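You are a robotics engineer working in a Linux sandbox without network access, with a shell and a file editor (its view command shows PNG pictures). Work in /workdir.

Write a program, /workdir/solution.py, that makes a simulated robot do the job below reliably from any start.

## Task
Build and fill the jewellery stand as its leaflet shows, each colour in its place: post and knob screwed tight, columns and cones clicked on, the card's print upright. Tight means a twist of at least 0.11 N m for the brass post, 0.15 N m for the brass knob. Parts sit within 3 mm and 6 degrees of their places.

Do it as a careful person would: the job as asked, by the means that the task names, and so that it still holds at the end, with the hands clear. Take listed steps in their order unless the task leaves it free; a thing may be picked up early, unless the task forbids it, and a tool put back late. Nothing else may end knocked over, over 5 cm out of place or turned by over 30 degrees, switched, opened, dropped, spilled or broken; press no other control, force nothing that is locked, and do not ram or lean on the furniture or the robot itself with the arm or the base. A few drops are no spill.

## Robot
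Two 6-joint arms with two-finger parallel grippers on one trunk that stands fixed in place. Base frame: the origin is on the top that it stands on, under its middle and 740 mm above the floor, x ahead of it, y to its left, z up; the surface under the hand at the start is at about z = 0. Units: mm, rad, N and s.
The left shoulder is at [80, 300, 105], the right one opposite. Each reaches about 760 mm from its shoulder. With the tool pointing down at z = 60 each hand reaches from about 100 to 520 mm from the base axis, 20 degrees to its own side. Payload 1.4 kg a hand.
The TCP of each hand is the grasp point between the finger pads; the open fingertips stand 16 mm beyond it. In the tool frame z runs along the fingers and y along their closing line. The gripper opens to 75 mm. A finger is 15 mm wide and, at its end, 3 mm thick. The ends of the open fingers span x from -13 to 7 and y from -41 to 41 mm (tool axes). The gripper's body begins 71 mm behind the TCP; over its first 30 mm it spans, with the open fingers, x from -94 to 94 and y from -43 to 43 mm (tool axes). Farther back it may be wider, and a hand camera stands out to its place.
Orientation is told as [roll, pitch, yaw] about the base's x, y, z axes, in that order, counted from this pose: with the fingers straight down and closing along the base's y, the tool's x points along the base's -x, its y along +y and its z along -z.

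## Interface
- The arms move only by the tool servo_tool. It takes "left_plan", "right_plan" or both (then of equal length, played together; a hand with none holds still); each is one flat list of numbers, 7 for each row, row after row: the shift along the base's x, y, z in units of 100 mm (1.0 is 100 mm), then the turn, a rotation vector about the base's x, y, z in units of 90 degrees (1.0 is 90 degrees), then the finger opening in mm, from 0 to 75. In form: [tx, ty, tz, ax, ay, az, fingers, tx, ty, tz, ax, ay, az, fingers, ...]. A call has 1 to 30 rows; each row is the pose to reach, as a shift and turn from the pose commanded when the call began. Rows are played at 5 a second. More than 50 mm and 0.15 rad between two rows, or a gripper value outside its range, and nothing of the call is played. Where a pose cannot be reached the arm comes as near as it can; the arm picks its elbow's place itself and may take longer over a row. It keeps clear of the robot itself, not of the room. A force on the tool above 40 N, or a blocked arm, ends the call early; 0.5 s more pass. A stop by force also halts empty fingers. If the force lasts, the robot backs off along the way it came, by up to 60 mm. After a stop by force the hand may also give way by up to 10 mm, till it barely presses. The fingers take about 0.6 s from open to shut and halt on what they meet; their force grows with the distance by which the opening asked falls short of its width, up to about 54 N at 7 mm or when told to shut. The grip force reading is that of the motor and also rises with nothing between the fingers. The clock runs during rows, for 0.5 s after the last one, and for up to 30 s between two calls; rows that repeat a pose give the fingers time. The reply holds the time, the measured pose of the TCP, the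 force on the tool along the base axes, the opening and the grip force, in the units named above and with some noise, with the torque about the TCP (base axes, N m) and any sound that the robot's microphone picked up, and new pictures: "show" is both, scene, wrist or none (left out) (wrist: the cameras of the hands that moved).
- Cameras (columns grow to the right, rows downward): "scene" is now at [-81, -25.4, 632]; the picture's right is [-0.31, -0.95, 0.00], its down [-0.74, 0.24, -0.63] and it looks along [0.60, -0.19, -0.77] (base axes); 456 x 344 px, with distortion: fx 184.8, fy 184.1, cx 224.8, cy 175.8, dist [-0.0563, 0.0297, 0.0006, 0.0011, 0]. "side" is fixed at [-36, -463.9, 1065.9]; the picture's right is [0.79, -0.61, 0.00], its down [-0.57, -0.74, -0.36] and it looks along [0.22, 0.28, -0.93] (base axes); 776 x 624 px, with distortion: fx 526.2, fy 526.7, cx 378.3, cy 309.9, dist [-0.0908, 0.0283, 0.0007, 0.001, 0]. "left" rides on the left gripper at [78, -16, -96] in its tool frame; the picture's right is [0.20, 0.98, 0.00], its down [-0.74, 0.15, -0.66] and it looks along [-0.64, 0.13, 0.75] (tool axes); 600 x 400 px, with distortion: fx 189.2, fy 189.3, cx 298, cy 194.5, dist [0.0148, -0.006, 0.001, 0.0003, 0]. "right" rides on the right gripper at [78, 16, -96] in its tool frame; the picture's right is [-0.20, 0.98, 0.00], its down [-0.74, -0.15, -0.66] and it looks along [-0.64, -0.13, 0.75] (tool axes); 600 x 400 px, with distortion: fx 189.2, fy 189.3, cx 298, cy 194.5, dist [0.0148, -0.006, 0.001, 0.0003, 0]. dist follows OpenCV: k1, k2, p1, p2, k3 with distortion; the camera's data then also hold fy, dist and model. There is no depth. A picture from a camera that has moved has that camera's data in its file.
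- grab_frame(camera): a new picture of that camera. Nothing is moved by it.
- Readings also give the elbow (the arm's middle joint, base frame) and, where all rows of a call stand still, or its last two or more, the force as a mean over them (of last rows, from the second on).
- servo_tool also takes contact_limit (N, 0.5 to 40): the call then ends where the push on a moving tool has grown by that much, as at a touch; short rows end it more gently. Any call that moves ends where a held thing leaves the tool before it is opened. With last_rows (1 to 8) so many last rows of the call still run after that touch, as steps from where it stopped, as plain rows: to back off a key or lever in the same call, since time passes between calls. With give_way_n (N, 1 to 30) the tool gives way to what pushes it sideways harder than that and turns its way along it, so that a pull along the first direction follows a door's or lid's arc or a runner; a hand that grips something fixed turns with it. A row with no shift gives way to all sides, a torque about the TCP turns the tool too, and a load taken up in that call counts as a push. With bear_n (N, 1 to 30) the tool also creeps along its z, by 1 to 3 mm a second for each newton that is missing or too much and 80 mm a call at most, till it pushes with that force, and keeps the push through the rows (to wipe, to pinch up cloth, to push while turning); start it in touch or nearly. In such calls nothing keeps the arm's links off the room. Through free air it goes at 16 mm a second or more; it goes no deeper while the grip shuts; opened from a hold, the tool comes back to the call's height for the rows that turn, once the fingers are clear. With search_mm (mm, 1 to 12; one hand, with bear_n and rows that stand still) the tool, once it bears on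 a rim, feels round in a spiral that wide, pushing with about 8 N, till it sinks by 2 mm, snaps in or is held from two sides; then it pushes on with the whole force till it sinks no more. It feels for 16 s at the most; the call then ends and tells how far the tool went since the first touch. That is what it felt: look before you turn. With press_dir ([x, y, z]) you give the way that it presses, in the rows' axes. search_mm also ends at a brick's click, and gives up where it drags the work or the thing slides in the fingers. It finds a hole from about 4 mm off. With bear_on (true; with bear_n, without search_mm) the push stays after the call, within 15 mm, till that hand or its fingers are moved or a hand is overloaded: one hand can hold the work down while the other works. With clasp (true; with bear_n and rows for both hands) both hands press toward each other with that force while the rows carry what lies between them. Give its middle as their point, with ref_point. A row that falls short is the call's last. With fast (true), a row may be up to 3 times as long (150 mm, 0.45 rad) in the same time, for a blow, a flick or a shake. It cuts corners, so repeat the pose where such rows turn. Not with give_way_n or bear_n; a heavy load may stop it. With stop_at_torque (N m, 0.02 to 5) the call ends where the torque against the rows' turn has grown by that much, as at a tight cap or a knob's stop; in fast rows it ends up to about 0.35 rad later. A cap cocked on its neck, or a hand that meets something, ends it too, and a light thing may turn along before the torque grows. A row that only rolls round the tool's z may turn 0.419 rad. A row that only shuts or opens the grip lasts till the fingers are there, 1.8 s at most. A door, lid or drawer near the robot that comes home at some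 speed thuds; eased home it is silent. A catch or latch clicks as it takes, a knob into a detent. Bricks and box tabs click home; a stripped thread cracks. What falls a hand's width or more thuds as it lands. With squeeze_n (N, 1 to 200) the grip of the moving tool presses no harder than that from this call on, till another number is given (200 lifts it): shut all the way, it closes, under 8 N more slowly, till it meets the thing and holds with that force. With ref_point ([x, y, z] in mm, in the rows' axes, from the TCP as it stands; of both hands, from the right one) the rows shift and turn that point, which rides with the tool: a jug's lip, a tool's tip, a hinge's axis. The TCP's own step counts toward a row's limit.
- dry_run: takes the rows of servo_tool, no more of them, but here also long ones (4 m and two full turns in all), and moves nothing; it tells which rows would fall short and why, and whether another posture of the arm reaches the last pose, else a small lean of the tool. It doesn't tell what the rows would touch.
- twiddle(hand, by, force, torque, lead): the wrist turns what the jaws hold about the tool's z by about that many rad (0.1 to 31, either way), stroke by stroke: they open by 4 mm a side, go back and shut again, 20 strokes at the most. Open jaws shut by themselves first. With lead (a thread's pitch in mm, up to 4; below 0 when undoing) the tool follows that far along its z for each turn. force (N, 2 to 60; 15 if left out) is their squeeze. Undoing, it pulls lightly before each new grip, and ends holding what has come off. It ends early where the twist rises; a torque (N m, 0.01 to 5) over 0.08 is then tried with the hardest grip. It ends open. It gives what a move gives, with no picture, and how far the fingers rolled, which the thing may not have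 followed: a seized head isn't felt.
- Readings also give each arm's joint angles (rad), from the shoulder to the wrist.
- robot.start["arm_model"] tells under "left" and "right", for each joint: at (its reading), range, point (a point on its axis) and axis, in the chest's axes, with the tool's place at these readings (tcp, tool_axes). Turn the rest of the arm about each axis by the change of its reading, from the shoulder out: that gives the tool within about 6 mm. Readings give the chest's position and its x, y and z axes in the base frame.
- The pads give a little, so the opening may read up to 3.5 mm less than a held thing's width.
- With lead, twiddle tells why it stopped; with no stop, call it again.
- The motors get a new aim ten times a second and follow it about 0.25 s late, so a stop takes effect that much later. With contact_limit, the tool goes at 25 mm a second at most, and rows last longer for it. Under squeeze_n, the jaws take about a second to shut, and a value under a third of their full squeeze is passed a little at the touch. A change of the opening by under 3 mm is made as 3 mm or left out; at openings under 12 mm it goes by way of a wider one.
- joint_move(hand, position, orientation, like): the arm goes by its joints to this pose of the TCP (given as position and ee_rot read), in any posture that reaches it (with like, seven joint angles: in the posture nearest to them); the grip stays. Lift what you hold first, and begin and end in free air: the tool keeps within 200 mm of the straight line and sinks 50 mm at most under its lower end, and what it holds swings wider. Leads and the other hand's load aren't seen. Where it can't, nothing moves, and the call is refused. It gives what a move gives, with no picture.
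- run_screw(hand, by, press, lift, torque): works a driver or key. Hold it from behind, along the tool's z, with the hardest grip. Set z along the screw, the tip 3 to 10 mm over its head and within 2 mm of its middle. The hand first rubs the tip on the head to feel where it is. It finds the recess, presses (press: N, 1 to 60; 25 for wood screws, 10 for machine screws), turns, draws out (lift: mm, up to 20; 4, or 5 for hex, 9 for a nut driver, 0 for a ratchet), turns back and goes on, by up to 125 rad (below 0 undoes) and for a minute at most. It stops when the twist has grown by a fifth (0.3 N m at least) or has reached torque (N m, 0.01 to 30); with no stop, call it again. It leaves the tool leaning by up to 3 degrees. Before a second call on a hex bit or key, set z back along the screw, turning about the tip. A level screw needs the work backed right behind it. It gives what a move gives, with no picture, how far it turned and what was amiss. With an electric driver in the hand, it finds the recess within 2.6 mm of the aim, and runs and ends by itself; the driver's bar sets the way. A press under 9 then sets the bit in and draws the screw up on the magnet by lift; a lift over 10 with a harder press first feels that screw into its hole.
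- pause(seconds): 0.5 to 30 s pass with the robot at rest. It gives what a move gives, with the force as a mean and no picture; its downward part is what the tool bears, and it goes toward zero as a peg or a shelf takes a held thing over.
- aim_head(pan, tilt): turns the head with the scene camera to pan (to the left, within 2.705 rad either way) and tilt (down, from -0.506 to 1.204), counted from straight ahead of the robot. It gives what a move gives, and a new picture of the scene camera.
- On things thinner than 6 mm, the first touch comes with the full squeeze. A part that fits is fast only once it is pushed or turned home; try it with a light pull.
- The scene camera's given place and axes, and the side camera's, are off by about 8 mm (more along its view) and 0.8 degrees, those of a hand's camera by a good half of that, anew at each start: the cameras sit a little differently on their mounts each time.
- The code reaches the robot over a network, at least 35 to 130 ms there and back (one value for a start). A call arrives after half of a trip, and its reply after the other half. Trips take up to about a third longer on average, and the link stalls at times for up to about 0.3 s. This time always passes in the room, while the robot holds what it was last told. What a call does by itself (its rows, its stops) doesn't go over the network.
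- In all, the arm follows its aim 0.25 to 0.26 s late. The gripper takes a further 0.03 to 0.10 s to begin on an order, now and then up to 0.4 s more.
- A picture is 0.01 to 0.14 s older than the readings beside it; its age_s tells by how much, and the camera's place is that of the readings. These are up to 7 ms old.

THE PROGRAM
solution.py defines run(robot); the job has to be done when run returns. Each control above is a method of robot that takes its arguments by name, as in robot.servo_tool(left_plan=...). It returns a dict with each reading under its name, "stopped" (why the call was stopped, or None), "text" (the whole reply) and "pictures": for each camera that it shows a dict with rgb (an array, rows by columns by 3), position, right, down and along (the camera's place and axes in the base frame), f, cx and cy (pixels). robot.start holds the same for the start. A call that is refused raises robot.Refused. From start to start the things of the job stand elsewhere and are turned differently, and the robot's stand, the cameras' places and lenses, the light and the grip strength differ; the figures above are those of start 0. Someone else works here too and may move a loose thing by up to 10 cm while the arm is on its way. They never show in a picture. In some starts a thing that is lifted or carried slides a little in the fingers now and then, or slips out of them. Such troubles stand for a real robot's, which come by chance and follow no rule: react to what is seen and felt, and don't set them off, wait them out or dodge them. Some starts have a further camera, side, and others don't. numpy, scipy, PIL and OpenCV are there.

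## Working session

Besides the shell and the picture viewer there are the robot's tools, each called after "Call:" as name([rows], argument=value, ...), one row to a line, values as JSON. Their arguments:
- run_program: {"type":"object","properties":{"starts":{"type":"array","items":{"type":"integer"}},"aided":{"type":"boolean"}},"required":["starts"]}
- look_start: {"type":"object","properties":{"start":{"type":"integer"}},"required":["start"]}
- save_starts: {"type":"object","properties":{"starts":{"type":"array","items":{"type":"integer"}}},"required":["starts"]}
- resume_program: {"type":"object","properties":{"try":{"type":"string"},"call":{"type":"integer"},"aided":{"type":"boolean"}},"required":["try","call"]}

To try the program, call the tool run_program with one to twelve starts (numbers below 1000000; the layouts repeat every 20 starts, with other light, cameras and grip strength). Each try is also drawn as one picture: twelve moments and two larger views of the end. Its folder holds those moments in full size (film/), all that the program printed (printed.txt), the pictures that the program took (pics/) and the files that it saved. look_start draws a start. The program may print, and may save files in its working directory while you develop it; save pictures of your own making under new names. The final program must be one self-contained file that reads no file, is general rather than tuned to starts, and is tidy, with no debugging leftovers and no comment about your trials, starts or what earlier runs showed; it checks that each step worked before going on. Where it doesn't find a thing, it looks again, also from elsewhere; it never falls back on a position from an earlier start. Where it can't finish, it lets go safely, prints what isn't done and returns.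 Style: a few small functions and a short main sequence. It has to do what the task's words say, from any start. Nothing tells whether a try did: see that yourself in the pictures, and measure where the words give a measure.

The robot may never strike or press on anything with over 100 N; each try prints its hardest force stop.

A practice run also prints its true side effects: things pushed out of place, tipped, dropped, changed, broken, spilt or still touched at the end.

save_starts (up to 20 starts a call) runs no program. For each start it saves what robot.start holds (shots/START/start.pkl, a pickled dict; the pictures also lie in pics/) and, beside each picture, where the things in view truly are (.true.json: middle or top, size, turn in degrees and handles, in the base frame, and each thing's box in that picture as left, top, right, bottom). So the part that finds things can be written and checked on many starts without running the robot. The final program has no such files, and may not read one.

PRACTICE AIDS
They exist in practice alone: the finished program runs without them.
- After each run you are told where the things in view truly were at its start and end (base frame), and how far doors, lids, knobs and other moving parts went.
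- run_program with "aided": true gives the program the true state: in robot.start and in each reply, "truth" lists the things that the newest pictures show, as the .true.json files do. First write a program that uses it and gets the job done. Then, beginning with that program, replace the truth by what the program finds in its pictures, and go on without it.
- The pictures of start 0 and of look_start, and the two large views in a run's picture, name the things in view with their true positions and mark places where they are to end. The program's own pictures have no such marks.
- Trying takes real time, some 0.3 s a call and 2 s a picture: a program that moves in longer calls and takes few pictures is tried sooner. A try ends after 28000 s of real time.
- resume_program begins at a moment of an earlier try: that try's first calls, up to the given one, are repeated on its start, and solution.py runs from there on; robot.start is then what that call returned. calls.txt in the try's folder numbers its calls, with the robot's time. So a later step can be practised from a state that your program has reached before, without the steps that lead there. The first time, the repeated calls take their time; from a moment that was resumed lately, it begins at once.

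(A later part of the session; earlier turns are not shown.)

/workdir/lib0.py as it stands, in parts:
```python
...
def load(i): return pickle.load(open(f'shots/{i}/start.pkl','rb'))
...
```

```bash
cd /workdir; ls; wc src/*
```

```text
D.pkl
Derr.pkl
F.pkl
G.pkl
__pycache__
an1.py
base0.py
base1.py
body.py
cam.py
dev.py
eng.py
err1.py
fing.py
hull.py
kin.py
leaf.py
lib0.py
mont.py
mount.pkl
pics
runs
shots
solution.py
src
start0
v
   89   327  2309 src/a_geom.py
  126   832  6152 src/b_shapes.py
  163  1169  8557 src/c_vision.py
  378  2328 17018 total
```

```bash
cd /workdir; cat src/a_geom.py src/b_shapes.py src/c_vision.py
```

```text
"""Builds and fills the jewellery stand.

The arms' readings are a few degrees off, so each arm first calibrates itself
against the marble base. Every part is then found, gripped and set down by
fitting its known outline to the pictures of the hand camera.
Lengths are in mm, angles in rad. A pose is (position, rotation matrix).
"""
import functools
import itertools

import cv2
import numpy as np

UP = np.array([0.0, 0.0, 1.0])
EYE = np.eye(3)


class Trouble(Exception):
    """A step did not work."""


# ---------------------------------------------------------------- geometry

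def vec(*values):
    return np.array(values, float)


def unit(v):
    return v / (np.linalg.norm(v, axis=-1, keepdims=True) + 1e-12)


def rot(rotvec):
    return cv2.Rodrigues(np.asarray(rotvec, float))[0]


def rotvec(R):
    return cv2.Rodrigues(np.ascontiguousarray(R))[0].ravel()


def about(axis, angle):
    """Rotation matrices about coordinate axis 0, 1 or 2, for an angle or an array of them."""
    c, s = np.cos(angle), np.sin(angle)
    i, j = (axis + 1) % 3, (axis + 2) % 3
    R = np.zeros(np.shape(angle) + (3, 3))
    R[..., axis, axis] = 1
    R[..., i, i], R[..., j, j], R[..., j, i], R[..., i, j] = c, c, s, -s
    return R


def wrap(angle):
    return (angle + np.pi) % (2 * np.pi) - np.pi


def compose(a, b):
    return a[0] + a[1] @ b[0], a[1] @ b[1]


def inverse(a):
    return -a[1].T @ a[0], a[1].T


def apply(pose, points):
    return np.asarray(points, float) @ pose[1].T + pose[0]


def nudged(pose, change):
    """The pose shifted by change[:3] and turned about its own origin by change[3:]."""
    return pose[0] + change[:3], rot(change[3:]) @ pose[1]


def difference(a, b):
    return np.r_[a[0] - b[0], rotvec(a[1] @ b[1].T)]


def slopes(function, size, step=1e-5):
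    """Jacobian of a function at the zero vector of this size."""
    at_zero = function(np.zeros(size))
    return np.array([(function(e * step) - at_zero) / step for e in np.eye(size)]).T


def hand_axes(yaw, lean):
    """Tool axes with the camera behind the fingers as seen along yaw, the fingertips leaning forward."""
    return about(2, yaw) @ about(1, np.pi - np.asarray(lean))


def heading(R):
    """Yaw and lean of tool axes."""
    return np.arctan2(-R[0, 1], R[1, 1]), np.arctan2(-R[2, 0], -R[2, 2])


# ---------------------------------------------------------------- the kit

class Lathe:
    """A round part: its profile as (radius, height) from the foot up, and the radius of its bore."""

    def __init__(self, profile, bore=0.0):
        self.profile, self.bore = np.array(profile, float), bore
        self.radius, self.height = self.profile.max(0)
        pieces = zip(self.profile, self.profile[1:])
        self.slices = np.vstack([np.linspace(a, b, 2 + int(abs(b[1] - a[1]) / 1.5)) for a, b in pieces])

    def covers(self, eye, points, grow=0.0):
        """Which rays from the eye through the points meet the part (all in its own frame)."""
        ray = points - eye
        t = (self.slices[:, 1] - eye[2]) / (ray[:, 2:] + 1e-9)
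        rho = np.hypot(eye[0] + ray[:, :1] * t, eye[1] + ray[:, 1:2] * t)
        rho[t < 0] = 1e9
        return (rho <= self.slices[:, 0] + grow).any(1) & ~(rho < self.bore - grow).all(1)

    def outline(self, eye, step=1.5):
        """Points of the outline seen from the eye, and their outward normals."""
        facing, away = np.arctan2(eye[1], eye[0]), np.hypot(eye[0], eye[1])
        rims = list(self.profile) + [(self.bore, z) for z in (0, self.height) if self.bore]
        points, tangents = [], []
        for r, z in rims:
            a = facing + np.linspace(0, 2 * np.pi, max(10, int(2 * np.pi * r / step)), endpoint=False)
            points.append(np.c_[r * np.cos(a), r * np.sin(a), z + 0 * a])
            tangents.append(np.c_[-np.sin(a), np.cos(a), 0 * a])
        for (r0, z0), (r1, z1) in zip(self.profile, self.profile[1:]):
            slope = (r1 - r0) / max(z1 - z0, 1e-6)
            reach, n = r0 + slope * (eye[2] - z0), int((z1 - z0) / step)
            if n and abs(reach) < away:
                z = z0 + (z1 - z0) * (np.arange(n) + 0.5) / n
                r = r0 + slope * (z - z0)
                for a in facing + np.arccos(reach / away) * vec(1, -1):
                    points.append(np.c_[r * np.cos(a), r * np.sin(a), z])
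                    tangents.append(np.tile([slope * np.cos(a), slope * np.sin(a), 1], (n, 1)))
        points = np.vstack(points)
        normals = unit(np.cross(points - eye, np.vstack(tangents)))
        ahead, behind = (self.covers(eye, points + s * normals) for s in (0.25, -0.25))
        normals[ahead] *= -1
        return points[ahead != behind], normals[ahead != behind]


class Block:
    """A box standing on its foot, with chamfers along its top and bottom."""

    def __init__(self, length, width, low, high, chamfer=0.0):
        self.half, self.low, self.height, self.chamfer = vec(length, width) / 2, low, high, chamfer
        self.radius = np.linalg.norm(self.half)

    def covers(self, eye, points, grow=0.0):
        ray = points - eye + 1e-9
        a = (np.r_[-self.half - grow, self.low] - eye) / ray
        b = (np.r_[self.half + grow, self.height + grow] - eye) / ray
        enter, leave = np.minimum(a, b).max(1), np.maximum(a, b).min(1)
        return (enter < leave) & (leave > 0)

    def outline(self, eye, step=1.5):
        c, points, normals = self.chamfer, [], []
        for axis, sign in itertools.product((0, 1), (1, -1)):
            out, along, half = sign * EYE[axis], EYE[1 - axis], self.half[axis]
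            corners = np.array([(half - c, self.low), (half, self.low + c),
                                (half, self.height - c), (half - c, self.height)])
            d, z = corners[np.argmax((corners[:, 0] - eye @ out) / (eye[2] - corners[:, 1]))]
            end = self.half[1 - axis] - 2 * c - 1
            line = d * out + z * UP + np.arange(-end, end, step)[:, None] * along
            normal = unit(np.cross(line - eye, along))
            points.append(line)
            normals.append(normal * np.sign(normal @ out)[:, None])
        for corner in itertools.product((1, -1), (1, -1)):
            z = np.arange(self.low + c + 1, self.height - c - 1, step)
            line = np.c_[np.tile(self.half * corner, (len(z), 1)), z]
            normal = unit(np.cross(line - eye, UP))
            normal *= np.sign(normal[:, :2] @ (self.half * corner))[:, None]
            free = ~self.covers(eye, line + 0.25 * normal)
            points.append(line[free])
            normals.append(normal[free])
        return np.vstack(points), np.vstack(normals)


TOP = 18.0
SLAB = Block(299.6, 169.6, 2, TOP, 2)
SLOT = Block(70, 13, 0, 13)
BIG_PEG = Lathe([(5.7, 0), (5.7, 17.8), (4, 19.5)])
SMALL_PEG = Lathe([(3.75, 0), (3.75, 7.9)])
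STUD = Lathe([(2.95, 0), (2.95, 10.1), (2.6, 10.4)])
POST = Lathe([(9, 0), (9, 14), (6, 14), (6, 92), (9, 92), (9, 100), (2.5, 100), (2.5, 114)])
DISH = Lathe([(34.5, 0), (36, 2), (36, 15.5), (35.2, 16.5)])
KNOB = Lathe([(9, 0), (9, 14), (15, 16), (15, 24), (12, 26)])
COLUMN = Lathe([(24.7, 0), (24.7, 69), (19, 81.5)])
CONE = Lathe([(13.7, 0), (13.7, 10.5), (6.7, 10.5), (6.7, 29), (2.7, 44)])
BANGLE = Lathe([(32, 0), (34.3, 3), (35, 8), (34.3, 13), (32, 16)], 28)
RING = Lathe([(10.8, 0), (11.7, 2.5), (11.7, 7.5), (10.8, 10)], 8.5)
CARD = Block(60, 3, 0, 45)

# Places on the base, in its own frame: x to the right, y to the back.
POST_PLACE = vec(0, 40, TOP)
COLUMN_PLACES = [vec(-100, 35, TOP), vec(100, 35, TOP)]
CONE_PLACES = [vec(-110, -50, TOP), vec(-55, -50, TOP), vec(0, -50, TOP)]
CARD_PLACE = vec(90, -50, TOP)


class Thing:
    """A shape of some tint at a pose."""

    def __init__(self, name, shape, tint, position, axes=EYE):
        self.name, self.shape, self.tint = name, shape, tint
        self.pose = (np.array(position, float), axes)

    def at(self, pose):
        return Thing(self.name, self.shape, self.tint, *pose)

    def carried(self, frame):
        """This thing, given in a frame, as it stands where that frame is given."""
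        return self.at(compose(frame, self.pose))

    def outline(self, eye, step=1.5):
        points, normals = self.shape.outline(apply(inverse(self.pose), eye), step)
        return apply(self.pose, points), normals @ self.pose[1].T

    def covers(self, eye, points, grow=0.0):
        back = inverse(self.pose)
        return self.shape.covers(apply(back, eye), apply(back, points), grow)


# ---------------------------------------------------------------- pictures

# tint: (hue, half width of its hues, least saturation)
HUES = {"brass": (38, 20, 0.5), "red": (0, 14, 0.5), "yellow": (45, 16, 0.5), "green": (130, 30, 0.3),
        "blue": (220, 24, 0.35), "purple": (282, 28, 0.3), "pink": (342, 18, 0.33),
        "teal": (172, 24, 0.3), "mint": (150, 60, 0.07)}

# One finger and the gripper's body as convex pieces, in the tool frame; y counts from the pad.
FINGER = [[(6, 0, 16), (6, 2.5, 16), (-8, 0, 14), (-8, 2.5, 14), (8, 0, -15), (8, 6.5, -15), (-30, 0, -15)],
          [(8, 0, -15), (8, 6.5, -15), (-30, 0, -15), (8, 0, -62), (8, 22, -52), (8, 23, -66),
           (-72, 0, -62), (-72, 23, -62)]]
BODY = list(itertools.product((7, -80), (-62, 62), (-60, -85)))


def ramp(x, low, high):
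    return np.clip((x - low) / (high - low), 0, 1)


def sample(image, pixels):
    flat = np.ascontiguousarray(pixels.reshape(-1, 2), np.float32)
    padded = np.resize(flat, (-(-len(flat) // 1024) + 1, 1024, 2)) if len(flat) else np.zeros((1, 1, 2), "f")
    values = cv2.remap(image, padded, None, cv2.INTER_LINEAR, borderMode=cv2.BORDER_REPLICATE)
    return values.reshape((-1,) + image.shape[2:])[:len(flat)].reshape(pixels.shape[:-1] + image.shape[2:])


class View:
    """A picture, the pose of its camera, and which of its pixels the hand itself hides."""

    def __init__(self, picture, pose):
        self.picture, self.pose = picture, pose
        self.rgb = picture["rgb"].astype(np.float32)
        self.free = np.zeros(self.rgb.shape[:2], np.float32)
        self.free[3:-3, 3:-3] = 1
        self.maps = {}

    def pixels(self, local):
        """Pixels of points given in the camera's frame."""
        p = self.picture
        k1, k2, p1, p2 = p["dist"][:4]
        depth = np.maximum(local[..., 2], 1e-3)
        x, y = local[..., 0] / depth, local[..., 1] / depth
        r2 = np.minimum(x * x + y * y, 4.5)
        k = 1 + k1 * r2 + k2 * r2 * r2
        u = p["f"] * (x * k + 2 * p1 * x * y + p2 * (r2 + 2 * x * x)) + p["cx"]
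        v = p["fy"] * (y * k + p1 * (r2 + 2 * y * y) + 2 * p2 * x * y) + p["cy"]
        return np.where(local[..., 2:] > 10, np.clip(np.stack([u, v], -1), -3000, 3000), -3000)

    def project(self, points, pose=None):
        position, axes = pose or self.pose
        return self.pixels((points - position) @ axes)

    def trace(self, points, normals):
        """Pixels of outline points, and the outline's outward directions there."""
        pixels = self.project(points)
        along = self.project(points + 0.1 * unit(np.cross(normals, points - self.pose[0]))) - pixels
        across = unit(along[:, ::-1] * [1, -1])
        outward = self.project(points + 0.1 * normals) - pixels
        return pixels, across * np.sign((across * outward).sum(1))[:, None]

    def hide_hand(self, mount, opening, margin):
        pieces = [np.array(BODY, float)]
        pieces += [(np.array(piece) + [0, opening / 2, 0]) * [1, s, 1] for piece in FINGER for s in (1, -1)]
        hidden = np.zeros(self.free.shape, np.uint8)
        for piece in pieces:
            cv2.fillConvexPoly(hidden, cv2.convexHull(np.round(self.project(piece, mount)).astype(np.int32)), 1)
        disc = cv2.getStructuringElement(cv2.MORPH_ELLIPSE, (2 * margin + 1,) * 2)
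        self.free[cv2.dilate(hidden, disc) > 0] = 0

    def hsv(self):
        """Hue, saturation and value, with the colour cast of the grey surfaces taken out."""
        rgb = cv2.GaussianBlur(self.rgb, (0, 0), 0.6)
        high, low = rgb.max(2), rgb.min(2)
        grey = (high - low < 0.3 * high) & (high > 90) & (high < 235)
        cast = np.median(rgb[grey], 0) if grey.sum() > 500 else np.ones(3, np.float32)
        return cv2.split(cv2.cvtColor(rgb * (cast.mean() / cast), cv2.COLOR_RGB2HSV))

    def likeness(self, tint):
        """A map that steps up by about 1 where a thing of this tint begins."""
        if tint not in self.maps:
            hue, saturation, value = self.hsv
            if tint in HUES:
                middle, width, least = HUES[tint]
                off = np.abs((hue - middle + 180) % 360 - 180)
                like = ramp(-off, -width - 8, -width) * ramp(saturation, 0.6 * least, 1.2 * least)
                like *= ramp(value, 12, 28)
            elif tint == "black":
                like = -2.0 * np.log(np.minimum(value, 125) + 8)
            else:
                like = {"light": 4.0, "dark": -3.0}[tint] * np.log(value + 15)
            self.maps[tint] = like.astype(np.float32)
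        return self.maps[tint]

    def contrast(self, tint, pixels, outward, gap):
        """How well the picture shows an edge of this tint within gap pixels: from 0 to 1, 0 where hidden."""
        like = self.likeness(tint)
        inner, outer = pixels - gap * outward, pixels + gap * outward
        step = np.clip(sample(like, inner) - sample(like, outer), -0.3, 1)
        return step * sample(self.free, inner) * sample(self.free, outer)

    def edges(self, tint, pixels, outward, reach):
        """The nearest edges of this tint across an outline: their pixels, and weights from 0 to 1."""
        offsets = np.arange(-reach - 2, reach + 2.1, 0.5)
        line = pixels[:, None] + offsets[:, None] * outward[:, None]
        sideways = 0.8 * outward[:, None, ::-1] * [1, -1]
        rgb, like = (sum(sample(image, line + k * sideways) for k in (-1, 0, 1)) / 3
                     for image in (self.rgb, self.likeness(tint)))
        change = 0.6 * (rgb[:, 6:-2] - rgb[:, 2:-6]) + 0.4 * (rgb[:, 7:-1] - rgb[:, 1:-7])
        strength = change[..., 2] if tint == "brass" else np.linalg.norm(change, axis=2)
        step = np.minimum(np.maximum(like[:, :-8], like[:, 2:-6]) - like[:, 8:], 1)
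        peak = np.zeros(strength.shape, bool)
        peak[:, 1:-1] = (strength[:, 1:-1] >= strength[:, :-2]) & (strength[:, 1:-1] > strength[:, 2:])
        offsets = offsets[4:-4]
        quality = peak * ramp(step, 0.15, 0.6) * ramp(strength, 3, 12)
        score = quality * np.sqrt(np.abs(strength)) * np.exp(-0.8 * (offsets / reach) ** 2)
        rows, best = np.arange(len(pixels)), np.clip(score.argmax(1), 1, len(offsets) - 2)
        before, top, after = (strength[rows, best + k] for k in (-1, 0, 1))
        shift = offsets[best] + 0.25 * np.clip((after - before) / np.maximum(2 * top - before - after, 1e-6), -1, 1)
        found = pixels + shift[:, None] * outward
        return found, quality[rows, best] * (sample(self.free, found) > 0.9)


def open_outline(view, thing, others=(), step=1.5):
    """The part of a thing's outline that is in the picture and clear of the hand and of the others."""
    eye = view.pose[0]
    points, normals = thing.outline(eye, step)
    keep = sample(view.free, view.project(points)) > 0.9
    for other in others:
        if other is not thing and other.shape is not SLAB and keep.any():
            keep[keep] = ~other.covers(eye, points[keep], 1.5)
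    return points[keep], normals[keep]


EDGE_NOISE = 0.7


def fit(view, outlines, pixels_of, prior, reaches, start=None):
    """Finds the few numbers that lay outlines onto the picture's edges.

    outlines(x) gives (tint, points, normals) for each piece; pixels_of(x, points) says where
    these points show. x has a zero-mean prior of the given covariance.
    Returns x, the information that the edges give on it, and each piece's share of matched points.
    """
    x = np.zeros(len(prior)) if start is None else start
    for reach in reaches:
        pieces = []
        for tint, points, normals in outlines(x):
            pixels = pixels_of(x, points)
            outward = unit(pixels_of(x, points + 0.1 * normals) - pixels) if normals.shape[1] == 3 else normals
            pieces.append((points, outward) + view.edges(tint, pixels, outward, reach))
        points, outward, found, weights = (np.concatenate(column) for column in zip(*pieces))
        for _ in range(3):
            def miss(dx):
                return ((pixels_of(x + dx, points) - found) * outward).sum(1)
            J, error = slopes(miss, len(x)), miss(0)
            w = weights / (1 + (4 * error / reach) ** 2) / EDGE_NOISE ** 2
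            information = J.T @ (J * w[:, None])
            x = x - np.linalg.solve(information + np.linalg.inv(prior),
                                    J.T @ (w * error) + np.linalg.solve(prior, x))
    matched = (np.abs(miss(0)) < 0.9) & (weights > 0.3)
    return x, information, np.split(matched, np.cumsum([len(piece[0]) for piece in pieces])[:-1])
```

```bash
cd /workdir; cat dev.py body.py; echo ------; cat fing.py; echo -----; cat mont.py; echo ----; cat err1.py | head -80
```

```text
import numpy as np, pickle, time, os
from scipy.spatial.transform import Rotation as Rot
R0=np.diag([-1.,1,-1])
def ori(rpy): return Rot.from_euler('xyz',rpy).as_matrix()@R0
class Dev:
    def __init__(s,robot):
        s.r=robot; s.last=robot.start; s.log=[]
    def keep(s,tag,rep):
        s.last=rep if 'left_position' in rep else s.last
        s.log.append((tag,rep)); return rep
    def pose(s,h): return np.array(s.last[h+'_position']),ori(s.last[h+'_ee_rot'])
    def rel(s,h,d,rv=(0,0,0),g=75,hold=0,step=40,**k):
        d=np.array(d,float); rv=np.array(rv,float)
        n=int(max(1,np.ceil(np.linalg.norm(d)/step),np.ceil(np.linalg.norm(rv)/0.13)))
        rows=[list(d*i/n/100)+list(rv*i/n/(np.pi/2))+[g] for i in range(1,n+1)]
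        rows+=[rows[-1]]*hold
        return s.keep(('rel',h,d,rv,g),s.r.servo_tool(**{h+'_plan':[float(x) for r in rows for x in r]},**k))
    def go(s,h,p,rpy=(0,0,0),g=75,**k):
        p0,Ra=s.pose(h)
        return s.rel(h,np.array(p)-p0,Rot.from_matrix(ori(rpy)@Ra.T).as_rotvec(),g,**k)
    def pic(s,c): return s.keep(('pic',c),s.r.grab_frame(camera=c))
    def save(s,n='log.pkl'): pickle.dump(s.log,open(n,'wb'))
import sys; sys.path.insert(0,'/workdir')
from kin import Kin,J,rv
class Arm:
    def __init__(s,d,h):
        s.d=d;s.h=h;s.k=Kin(d.r.start,h); s.p,s.R=d.pose(h); s.g=75
    def q(s): return np.array(s.d.last[s.h+'_joint angles'])[J]
    def play(s,poses,g=None,**k):
        s.g=s.g if g is None else g
        rows=[list((p-s.p)/100)+list(Rot.from_matrix(R@s.R.T).as_rotvec()/(np.pi/2))+[s.g] for p,R in poses]
        r=s.d.r.servo_tool(**{s.h+'_plan':[float(x) for r in rows for x in r]},**k)
        s.p,s.R=poses[-1]
        if 'out of reach' in r['text'] or r['stopped']: print('!!',r['stopped'],[l for l in r['text'].split('\n') if 'reach' in l])
        return s.d.keep(('play',s.h,s.p,s.R,s.g),r)
    def ok(s,p,R,m=0.04):
        q,e=s.k.ik(np.array(p,float),R,s.q()); return e<.1 and (q>s.k.rng[:,0]+m).all() and (q<s.k.rng[:,1]-m).all()
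    def go(s,p,R,hold=0,step=40,**k):
        p=np.array(p,float)
        if not s.ok(p,R): print('skip',p); return None
        qa,_=s.k.ik(s.p,s.R,s.q());qb,_=s.k.ik(p,R,qa)
        n=int(max(1,np.ceil(np.linalg.norm(p-s.p)/step*1.15),np.ceil(np.linalg.norm(Rot.from_matrix(R@s.R.T).as_rotvec())/0.11)))
        poses=[s.k.fk(qa+(qb-qa)*i/n) for i in range(1,n+1)]
        poses+=[poses[-1]]*hold
        while len(poses)>30: s.play(poses[:20]); poses=poses[20:]
        return s.play(poses,**k)
def tool(yaw=0,lean=0,side=0):
    return rv([0,0,yaw])@rv([0,-lean,0])@rv([side,0,0])@R0
def run(robot):
    d=Dev(robot); a=Arm(d,'right')
    a.go(a.p+[0,0,25],a.R)
    a.go((300,-230,140),tool())
    a.go((300,-230,110),tool())
    q0,_=a.k.ik(a.p,a.R,a.q())
    # all joints: staircase
    for s in list(np.arange(0,0.05,0.005))+list(np.arange(0.05,-0.05,-0.005))+list(np.arange(-0.05,0.001,0.005)):
        a.play([a.k.fk(q0+s*np.array([1,1,-1,1,1,1]))])
    for i in range(4): d.keep(('pause',),robot.pause(seconds=1))
    rng=np.random.default_rng(0)
    for i in range(45):
        for t in range(100):
            p=np.array([rng.uniform(220,380),rng.uniform(-400,-40),rng.uniform(75,170)])
            R=tool(rng.uniform(-1.2,1.2),rng.uniform(-0.1,0.45),rng.uniform(-0.2,0.2))
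            cam=p+R@[78,16,-96]; al=R@[-.64,-.13,.75]; hit=cam-al*cam[2]/al[2]
            if a.ok(p,R,0.06) and np.hypot(hit[0]-340,(hit[1]+227)/1.5)<90 and (p+R@[-90,0,-80])[0]<450: break
        a.go(p,R,hold=1,show='wrist',g=[75,75,40,0][i%4])
    d.save()
------
from eng import *
from mont import mont
np.set_printoptions(precision=2,suppress=True,linewidth=200)
F=dict(tx=5.,tz=16.,ty=1.8, ax=5.,ay=5.6,az=-10., bx=6.,by=22.5,bz=-52., ix=-9.,iz=14.,jx=-45.,jz=-25.,iy=0.,jy=0.,cx=5.,bias=0.)
def lines(F,s,g):
    L=[]
    T=np.array([F['tx'],F['ty'],F['tz']]);A=np.array([F['ax'],F['ay'],F['az']]);B=np.array([F['bx'],F['by'],F['bz']])
    I=np.array([F['ix'],F['iy'],F['iz']]);Jj=np.array([F['jx'],F['jy'],F['jz']])
    seg=lambda a,b,n,t0,t1:a+np.linspace(t0,t1,n)[:,None]*(b-a)
    L.append((seg(T,A,10,.15,.8),A-T,(0,1,0),0));L.append((seg(A,B,20,.15,.9),B-A,(0,1,0),1))
    if g>60 or (g>30 and s<0): L.append((seg(I,Jj,20,.2,1),Jj-I,(0,-1,0),2))
    L.append((np.array([[F['cx'],.9,16]]*3),np.array([0,1,0.]),(1,0,1),3))
    X=np.vstack([l[0] for l in L]);Tn=np.vstack([np.tile(l[1],(len(l[0]),1)) for l in L]);O=np.vstack([np.tile(l[2],(len(l[0]),1)) for l in L]).astype(float);K=np.concatenate([[l[3]]*len(l[0]) for l in L])
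    X=X+[0,g/2,0];m=np.array([1,s,1])
    return X*m,Tn*m,O*m,K
def model(F,g,h):
    a=[lines(F,s*(1 if h=='right' else 1),g if h=='right' or g>60 else g) for s in(1,-1)]
    return [np.concatenate([x[i] for x in a]) for i in range(4)]
def pts(F,p,g,h,pose):
    X,T,O,K=model(F,g,h);N=np.cross(X-pose[0],T);N/=np.linalg.norm(N,axis=1)[:,None];N*=np.sign((N*O).sum(1))[:,None]
    return X,*normals(p,pose,X,N),K
def obs(F,p,g,h,pose,reach):
    X,uv,n,K=pts(F,p,g,h,pose);img=p['rgb'].astype(np.float32)
    d,w=edges(img*.55,np.zeros(img.shape[:2],np.uint8),uv,n,'black',reach)
    return uv+d[:,None]*n,n,w,K
SIG=np.array([3,3,3,5,5,5.])
def res(F,V,h,x): 
    return np.concatenate([(((proj(p,mpose(h,x),model(F,g,h)[0])-q)*n).sum(1)+F['bias'])*w for p,g,(q,n,w,K) in V])
def mpose(h,x): return moved(MOUNT[h],x)
def coarse(s):
    p,g=s['P'][0];h=s['h'];X,uv,n,K=pts(F,p,g,h,MOUNT[h]);L=cv2.GaussianBlur(np.log(p['rgb'].astype(np.float32).mean(-1)+15),(0,0),1)
    x=np.random.default_rng(0).normal(size=(4000,3))*3.5;q=proj(p,MOUNT[h],X[None]-x[:,None])
    sc=np.clip(sample(L,q+1.5*n)-sample(L,q-1.5*n),-.1,.3).mean(1);s['x']=np.r_[x[sc.argmax()],0,0,0];s['sc']=sc.max()
S=[]
for i in range(20):
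    st=pickle.load(open(f'shots/{i}/start.pkl','rb'))
    for h in('left','right'):
        if h=='right' and i in(1,3,7): continue
        S.append(dict(h=h,P=[(st['pictures'][h],st[h+'_grip_width'])],x=np.zeros(6),n=(i,h)))
for i in(1,3,7):
    S.append(dict(h='right',P=[(r['pictures']['right'],r['right_grip_width']) for t,r in pickle.load(open(f'runs/004_start{i}/log.pkl','rb')) if r.get('pictures')][:24],x=np.zeros(6),n=(i,'R')))
for s in S: coarse(s)
print(np.array([s['sc'] for s in S]));S=[s for s in S if s['sc']>.2]
keys=list(F);F0=dict(F);PS=np.array([{'bias':.05,'tz':.01}.get(k,3) for k in keys])
for it,reach in enumerate((4,3,3,2,2,2,2,2,2,2)):
    Hs=np.diag(1/PS**2);gs=np.array([F[k]-F0[k] for k in keys])/PS**2;tot=[]
    for s in S:
        V=[(p,g,obs(F,p,g,s['h'],mpose(s['h'],s['x']),reach)) for p,g in s['P']];k=1/len(V)**.25/1.
        for _ in range(3):
            r0=res(F,V,s['h'],s['x']);W=k/np.sqrt(1+(r0/reach*5)**2)
            Jp=np.vstack([np.array([(res(F,V,s['h'],s['x']+e*.01)-r0)/.01 for e in np.eye(6)]).T*W[:,None],np.diag(1/SIG)])
            if _<2:s['x']=s['x']-np.linalg.solve(Jp.T@Jp,Jp.T@np.r_[r0*W,s['x']/SIG])
        s['V']=V;tot.append(np.abs(r0[r0!=0]))
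        A=np.vstack([np.c_[np.array([(res({**F,k:F[k]+.01},V,s['h'],s['x'])-r0)/.01 for k in keys]).T,r0]*W[:,None],np.c_[np.zeros((6,len(keys))),s['x']/SIG]])
        A=A-Jp@np.linalg.solve(Jp.T@Jp,Jp.T@A);Hs+=A[:,:-1].T@A[:,:-1];gs+=A[:,:-1].T@A[:,-1];s['cov']=np.sqrt(np.diag(np.linalg.inv(Jp.T@Jp)))
    for k,x in zip(keys,-np.linalg.solve(Hs,gs)): F[k]+=x
    print(np.median(np.concatenate(tot)).round(3),end=' ')
print({k:round(float(v),2) for k,v in F.items()})
for h in('left','right'): X=np.array([s['x'] for s in S if s['h']==h]);print(h,len(X),X.mean(0),X.std(0))
for s in S[-3:]: print(s['n'],s['x'],MOUNT['right'][1].T@s['x'][:3],MOUNT['right'][1].T@s['x'][3:],s['cov'])
ims=[]
s=S[-2]
for p,g,(q,n,w,K) in s['V'][1:4]:
    z=5;im=cv2.resize(p['rgb'][150:270,220:400,::-1],None,fx=z,fy=z,interpolation=cv2.INTER_CUBIC)
    for a in proj(p,mpose('right',s['x']),model(F,g,'right')[0]): cv2.circle(im,tuple(np.round((a-[220,150]+.5)*z-.5).astype(int)),1,(0,0,255),-1)
    ims.append(im)
mont(ims,'v/m.png',3,.7)
pickle.dump(F,open('F.pkl','wb'))
-----
import sys,cv2,numpy as np
def mont(ims,out,cols=3,scale=1.0,labels=None):
    ims=[cv2.resize(i,None,fx=scale,fy=scale,interpolation=cv2.INTER_CUBIC if scale>1 else cv2.INTER_AREA) for i in ims]
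    h=max(i.shape[0] for i in ims);w=max(i.shape[1] for i in ims)
    rows=(len(ims)+cols-1)//cols
    g=np.zeros((rows*h,cols*w,3),np.uint8)
    for k,i in enumerate(ims):
        i=i.copy()
        if labels: cv2.putText(i,str(labels[k]),(3,14),0,0.5,(0,255,255),1)
        g[k//cols*h:k//cols*h+i.shape[0],k%cols*w:k%cols*w+i.shape[1]]=i
    cv2.imwrite(out,g)
if __name__=='__main__':
    d,cols,scale=sys.argv[1],int(sys.argv[2]),float(sys.argv[3])
    import glob
    fs=[glob.glob(f'runs/{d}*/pics/{n}*.png')[0] for n in sys.argv[4:]]
    mont([cv2.imread(f) for f in fs],'v/m.png',cols,scale,sys.argv[4:])
----
from base0 import *
np.set_printoptions(precision=1,suppress=True,linewidth=200)
D=pickle.load(open('D.pkl','rb'))
def skew(v): return np.array([[0,-v[2],v[1]],[v[2],0,-v[0]],[-v[1],v[0],0]])
for n in D:
    st=pickle.load(open(f'shots/{n}/start.pkl','rb'));k=Kin(st,'right')
    L=[(t,r) for t,r in pickle.load(open(f'runs/004_start{n}/log.pkl','rb')) if r.get('pictures')]
    rows=[]
    for d,(t,r) in zip(D[n],L):
        if not d['good'] or d['med']>.25: continue
        ob,Rb=d['B'];c=Rb@(d['pose'][0]+[0,0,2])+ob;R=Rb@d['pose'][1];c0,Rc0=campose(d['p'])
        q,_=k.ik(np.array(r['right_position']),ori(r['right_ee_rot']),np.array(r['right_joint angles'])[J]);qc,_=k.ik(t[2],t[3],q)
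        p,Rt,Jc,A,P=k.fk(q,True);Jcam=np.vstack([np.cross(A,c0-P).T/1000,A.T])
        e=np.r_[c-c0,1000*Rot.from_matrix(R@Rc0.T).as_rotvec()]
        m=[(P[2]+P[1])/2,(P[2]+P[3])/2,P[4],(P[5]+p)/2-Rt[:,2]*20];ms=[1.2,1.,.5,.8]
        tau=np.array([sum(mm*A[j]@np.cross(x-P[j],[0,0,-9.8e-3]) for i,(x,mm) in enumerate(zip(m,ms)) if j<=[1,2,3,5][i]) for j in range(6)])
        rows.append(dict(e=e,J=Jcam,q=q,lag=qc-q,R=Rc0,c=c0,ob=ob,tau=tau,p=p))
    D[n]=rows
    E=np.array([r['e'] for r in rows]);print(n,len(rows),'raw',E.mean(0),E.std(0))
    def design(r,terms):
        B=[]
        B.append(np.c_[np.eye(6)[:,:3],np.r_[np.cross([0,0,1],r['c']-r['ob'])/1000,0,0,1]]*[1,1,1,10])
        B.append(np.block([[r['R']*4,0*r['R']],[0*r['R'],r['R']*9]]))
        B.append(r['J']*30)
        if 'lag' in terms: B.append(r['J']*np.clip(r['lag']/.008,-1,1)*10)
        if 'tau' in terms: B.append(r['J']*r['tau']*10)
        if 'sgn' in terms: B.append(r['J']*np.tanh(r['tau']/.05)*10)
        if 'lin' in terms: B.append(r['J']*(r['q']-[0,.2,1.7,1.2,1.57,0])*10)
        if 'tilt' in terms: B.append(np.vstack([-skew(r['c']-[60,-300,0])/1000,np.eye(3)])[:,:2]*10)
        return np.hstack(B)
    for terms in([],['lag'],['tau'],['sgn'],['lin'],['tilt'],['lag','tau','sgn','lin','tilt']):
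        W=np.array([2,2,2,.4,.4,.4])
        X=np.vstack([design(r,terms)*W[:,None] for r in rows]);y=(E*W).ravel()
        x=np.linalg.solve(X.T@X+np.eye(X.shape[1]),X.T@y);res=(y-X@x).reshape(-1,6)/W
        print(terms,res.std(0),'base',x[:4]*[1,1,1,10],'mount',x[4:7]*4,x[7:10]*9,'off',x[10:16]*30,x[16:]*10)
pickle.dump(D,open('Derr.pkl','wb'))
```

View /workdir/start0/pics/000_side.png

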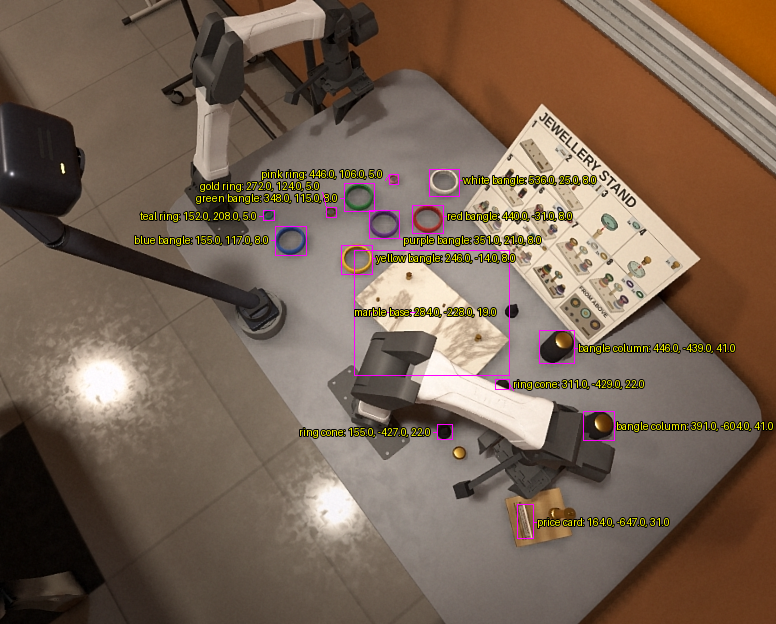

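```bash
cd /workdir; ls runs; ls runs/003_start3/pics; cat hull.py; cat cam.py; cat shots/3/pics/000_scene.true.json | head -c 1500; python3 -c "
import pickle
s=pickle.load(open('shots/3/start.pkl','rb'))
print(s.keys()); print({k:(v if k!='rgb' else v.shape) for k,v in s['pictures']['right'].items()})"
```

```text
002_start10
003_start3
004_start1
004_start3
004_start7
000_left.json
000_left.png
000_right.json
000_right.png
000_scene.json
000_scene.png
000_side.json
000_side.png
002_right.json
002_right.png
003_right.json
003_right.png
003_scene.json
003_scene.png
004_side.json
004_side.png
005_right.json
005_right.png
006_right.json
006_right.png
007_right.json
007_right.png
008_right.json
008_right.png
010_right.json
010_right.png
012_right.json
012_right.png
013_right.json
013_right.png
015_right.json
015_right.png
016_right.json
016_right.png
019_right.json
019_right.png
021_side.json
021_side.png
022_left.json
022_left.png
023_scene.json
023_scene.png
from base0 import *
from mont import mont
D=pickle.load(open('D.pkl','rb'))
n=3
V=[d for d in D[n] if d['good'] and d['med']<.22]
ob,Rb=V[0]['B']
for d in V: d['W']=(Rb@(d['pose'][0]+[0,0,2])+ob,Rb@d['pose'][1])
def show(xy,w,h,s,k=4):
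    out=[]
    sc=[]
    for d in V:
        c=d['W'][0];X=np.array([[*xy,0],[*xy,h/2],[*xy,h]]);uv=proj(d['p'],d['W'],X)
        if (uv<10).any() or (uv>[590,390]).any() or (((X-c)@d['W'][1][:,2])<10).any() or d['mask'][uv[:,1].astype(int),uv[:,0].astype(int)].any(): continue
        sc.append((np.linalg.norm(uv[0]-uv[2]),id(d),d))
    for _,_,d in sorted(sc)[::-1][:k]:
        c=d['W'][0];t=np.array([*xy,0])-c;t[2]=0;t/=np.linalg.norm(t);e=np.cross(t,[0,0,1])
        im=warp(d['p'],d['W'],np.array([*xy,h+15])-e*w/2,e/s,np.array([0,0,-1/s]),int(w*s),int((h+30)*s))[:,:,::-1].copy()
        im=(255*(im/255)**.7).astype(np.uint8)
        for z in range(0,h+15,10): cv2.line(im,(0,int((h+15-z)*s)),(8,int((h+15-z)*s)),(0,0,255));cv2.putText(im,str(z),(8,int((h+15-z)*s)+4),0,.35,(0,0,255))
        for x in range(-40,41,10): cv2.line(im,(int((w/2+x)*s),0),(int((w/2+x)*s),8+8*(x==0)),(0,0,255))
        cv2.putText(im,'%.0f %.0f'%(np.linalg.norm(c[:2]-xy),c[2]),(30,28),0,.4,(255,0,0))
        out.append(im)
    return out
if __name__=='__main__':
  d=V[2];print(hit(d['p'],d['W'],[[186,10]],20))
  for name,xy,w,h in(('cone',(321,-412),50,44),):pass
  ims=show((321,-412),60,50,6,3)+show((456,-467),80,90,4,2)+show((363,-514),90,20,4,1)+show((325,5),90,20,4,2)+show((232,75),50,20,7,2)
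  mont(ims,'v/m.png',5)
import numpy as np, cv2
from kin import *
def intr(p): return np.array([[p['f'],0,p['cx']],[0,p['fy'],p['cy']],[0,0,1.]]),np.array(p['dist'],float)
def campose(p): return np.array(p['position'],float),Rot.from_matrix(np.array([p['right'],p['down'],p['along']]).T).as_matrix()
def proj(p,pose,X):
    c,R=pose; Y=(np.asarray(X,float)-c)@R; z=np.maximum(Y[...,2],1e-3); x=Y[...,0]/z;y=Y[...,1]/z
    k1,k2,p1,p2,k3=p['dist']; r2=np.minimum(x*x+y*y,4.5); g=1+k1*r2+k2*r2*r2
    return np.stack([p['f']*(x*g+2*p1*x*y+p2*(r2+2*x*x))+p['cx'],p['fy']*(y*g+p1*(r2+2*y*y)+2*p2*x*y)+p['cy']],-1)
def rays(p,pose,uv):
    K,D=intr(p); n=cv2.undistortPointsIter(np.asarray(uv,float).reshape(-1,1,2),K,D,None,None,(3,30,1e-9)).reshape(-1,2)
    return np.c_[n,np.ones(len(n))]@pose[1].T
def hit(p,pose,uv,z):
    d=rays(p,pose,uv); return pose[0]+d*((z-pose[0][2])/d[:,2:])
def warp(p,pose,O,ex,ey,w,h,img=None):
    u,v=np.meshgrid(np.arange(w),np.arange(h)); X=np.asarray(O)+u[...,None]*np.asarray(ex)+v[...,None]*np.asarray(ey)
    m=proj(p,pose,X).astype(np.float32)
    return cv2.remap(p['rgb'] if img is None else img,m[...,0],m[...,1],cv2.INTER_CUBIC)
{"time_s": 0.0, "things": [{"name": "marble base", "centre": [329.0, -227.0, 19.0], "size": [300.0, 170.0, 38.0], "yaw": -88.0, "tilt": 0, "foot_top_z": [0.0, 38.0], "box": [208, 130, 305, 186]}, {"name": "red bangle", "centre": [444.0, 10.0, 8.0], "size": [70.0, 70.0, 16.0], "yaw": 178.0, "tilt": 0, "foot_top_z": [0.0, 16.0], "box": [173, 133, 193, 150]}, {"name": "yellow bangle", "centre": [166.0, -68.0, 8.0], "size": [70.0, 70.0, 16.0], "yaw": 145.0, "tilt": 0, "foot_top_z": [0.0, 16.0], "box": [207, 196, 231, 219]}, {"name": "green bangle", "centre": [356.0, 108.0, 8.0], "size": [70.0, 70.0, 16.0], "yaw": -172.0, "tilt":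 0, "foot_top_z": [0.0, 16.0], "box": [146, 157, 168, 175]}, {"name": "blue bangle", "centre": [130.0, 104.0, 8.0], "size": [70.0, 70.0, 16.0], "yaw": 153.0, "tilt": 0, "foot_top_z": [0.0, 16.0], "box": [150, 218, 175, 243]}, {"name": "white bangle", "centre": [561.0, 68.0, 8.0], "size": [70.0, 70.0, 16.0], "yaw": -172.0, "tilt": 0, "foot_top_z": [0.0, 16.0], "box": [155, 113, 175, 128]}, {"name": "purple bangle", "centre": [325.0, 5.0, 8.0], "size": [70.0, 70.0, 16.0], "yaw": 150.0, "tilt": 0, "foot_top_z": [0.0, 16.0], "box": [178, 159, 199, 177]}, {"name": "gold ring", "centre": [315.0, 181.0, 5.0], "size": [24.0, 23.0, 10.0], "yaw": -161.0, "tilt": 0, "foot_top_z": [0.0, 10.0], "box": [131, 177, 139, 183]}, {"name": "pink ring", "centre": [353.0, 226.0, 5.0], "size": [24.0, 23.0, 10.0], "yaw": -177.0, "tilt": 0, "foot_top_z": [0.0, 10.0], "box": [117, dict_keys(['stopped', 'text', 'time', 'left_position', 'left_ee_rot', 'left_force', 'left_moment', 'left_grip_width', 'left_grip_force', 'left_joint angles', 'left_elbow', 'right_position', 'right_ee_rot', 'right_force', 'right_moment', 'right_grip_width', 'right_grip_force', 'right_joint angles', 'right_elbow', 'chest position', 'chest axes', 'head pan, tilt', 'pictures', 'arm_model'])
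{'position': array([ 109. , -611.2,  214.5]), 'right': array([ 0.2198,  0.9755, -0.0069]), 'down': array([ 0.7416, -0.1624,  0.6508]), 'along': array([ 0.6338, -0.1482, -0.7592]), 'f': 189.2, 'cx': 298.0, 'cy': 194.5, 'fy': 189.3, 'dist': array([ 0.0148, -0.006 ,  0.001 ,  0.0003,  0.    ]), 'model': 'radial', 'age_s': 0.02, 'rgb': (400, 600, 3)}
```

```bash
cd /workdir; python3 mont.py 003_start3 3 0.85 000_right 002_right 003_right 005_right 006_right 007_right 008_right 010_right 012_right 013_right 015_right 016_right
```

```text
(no output)
```

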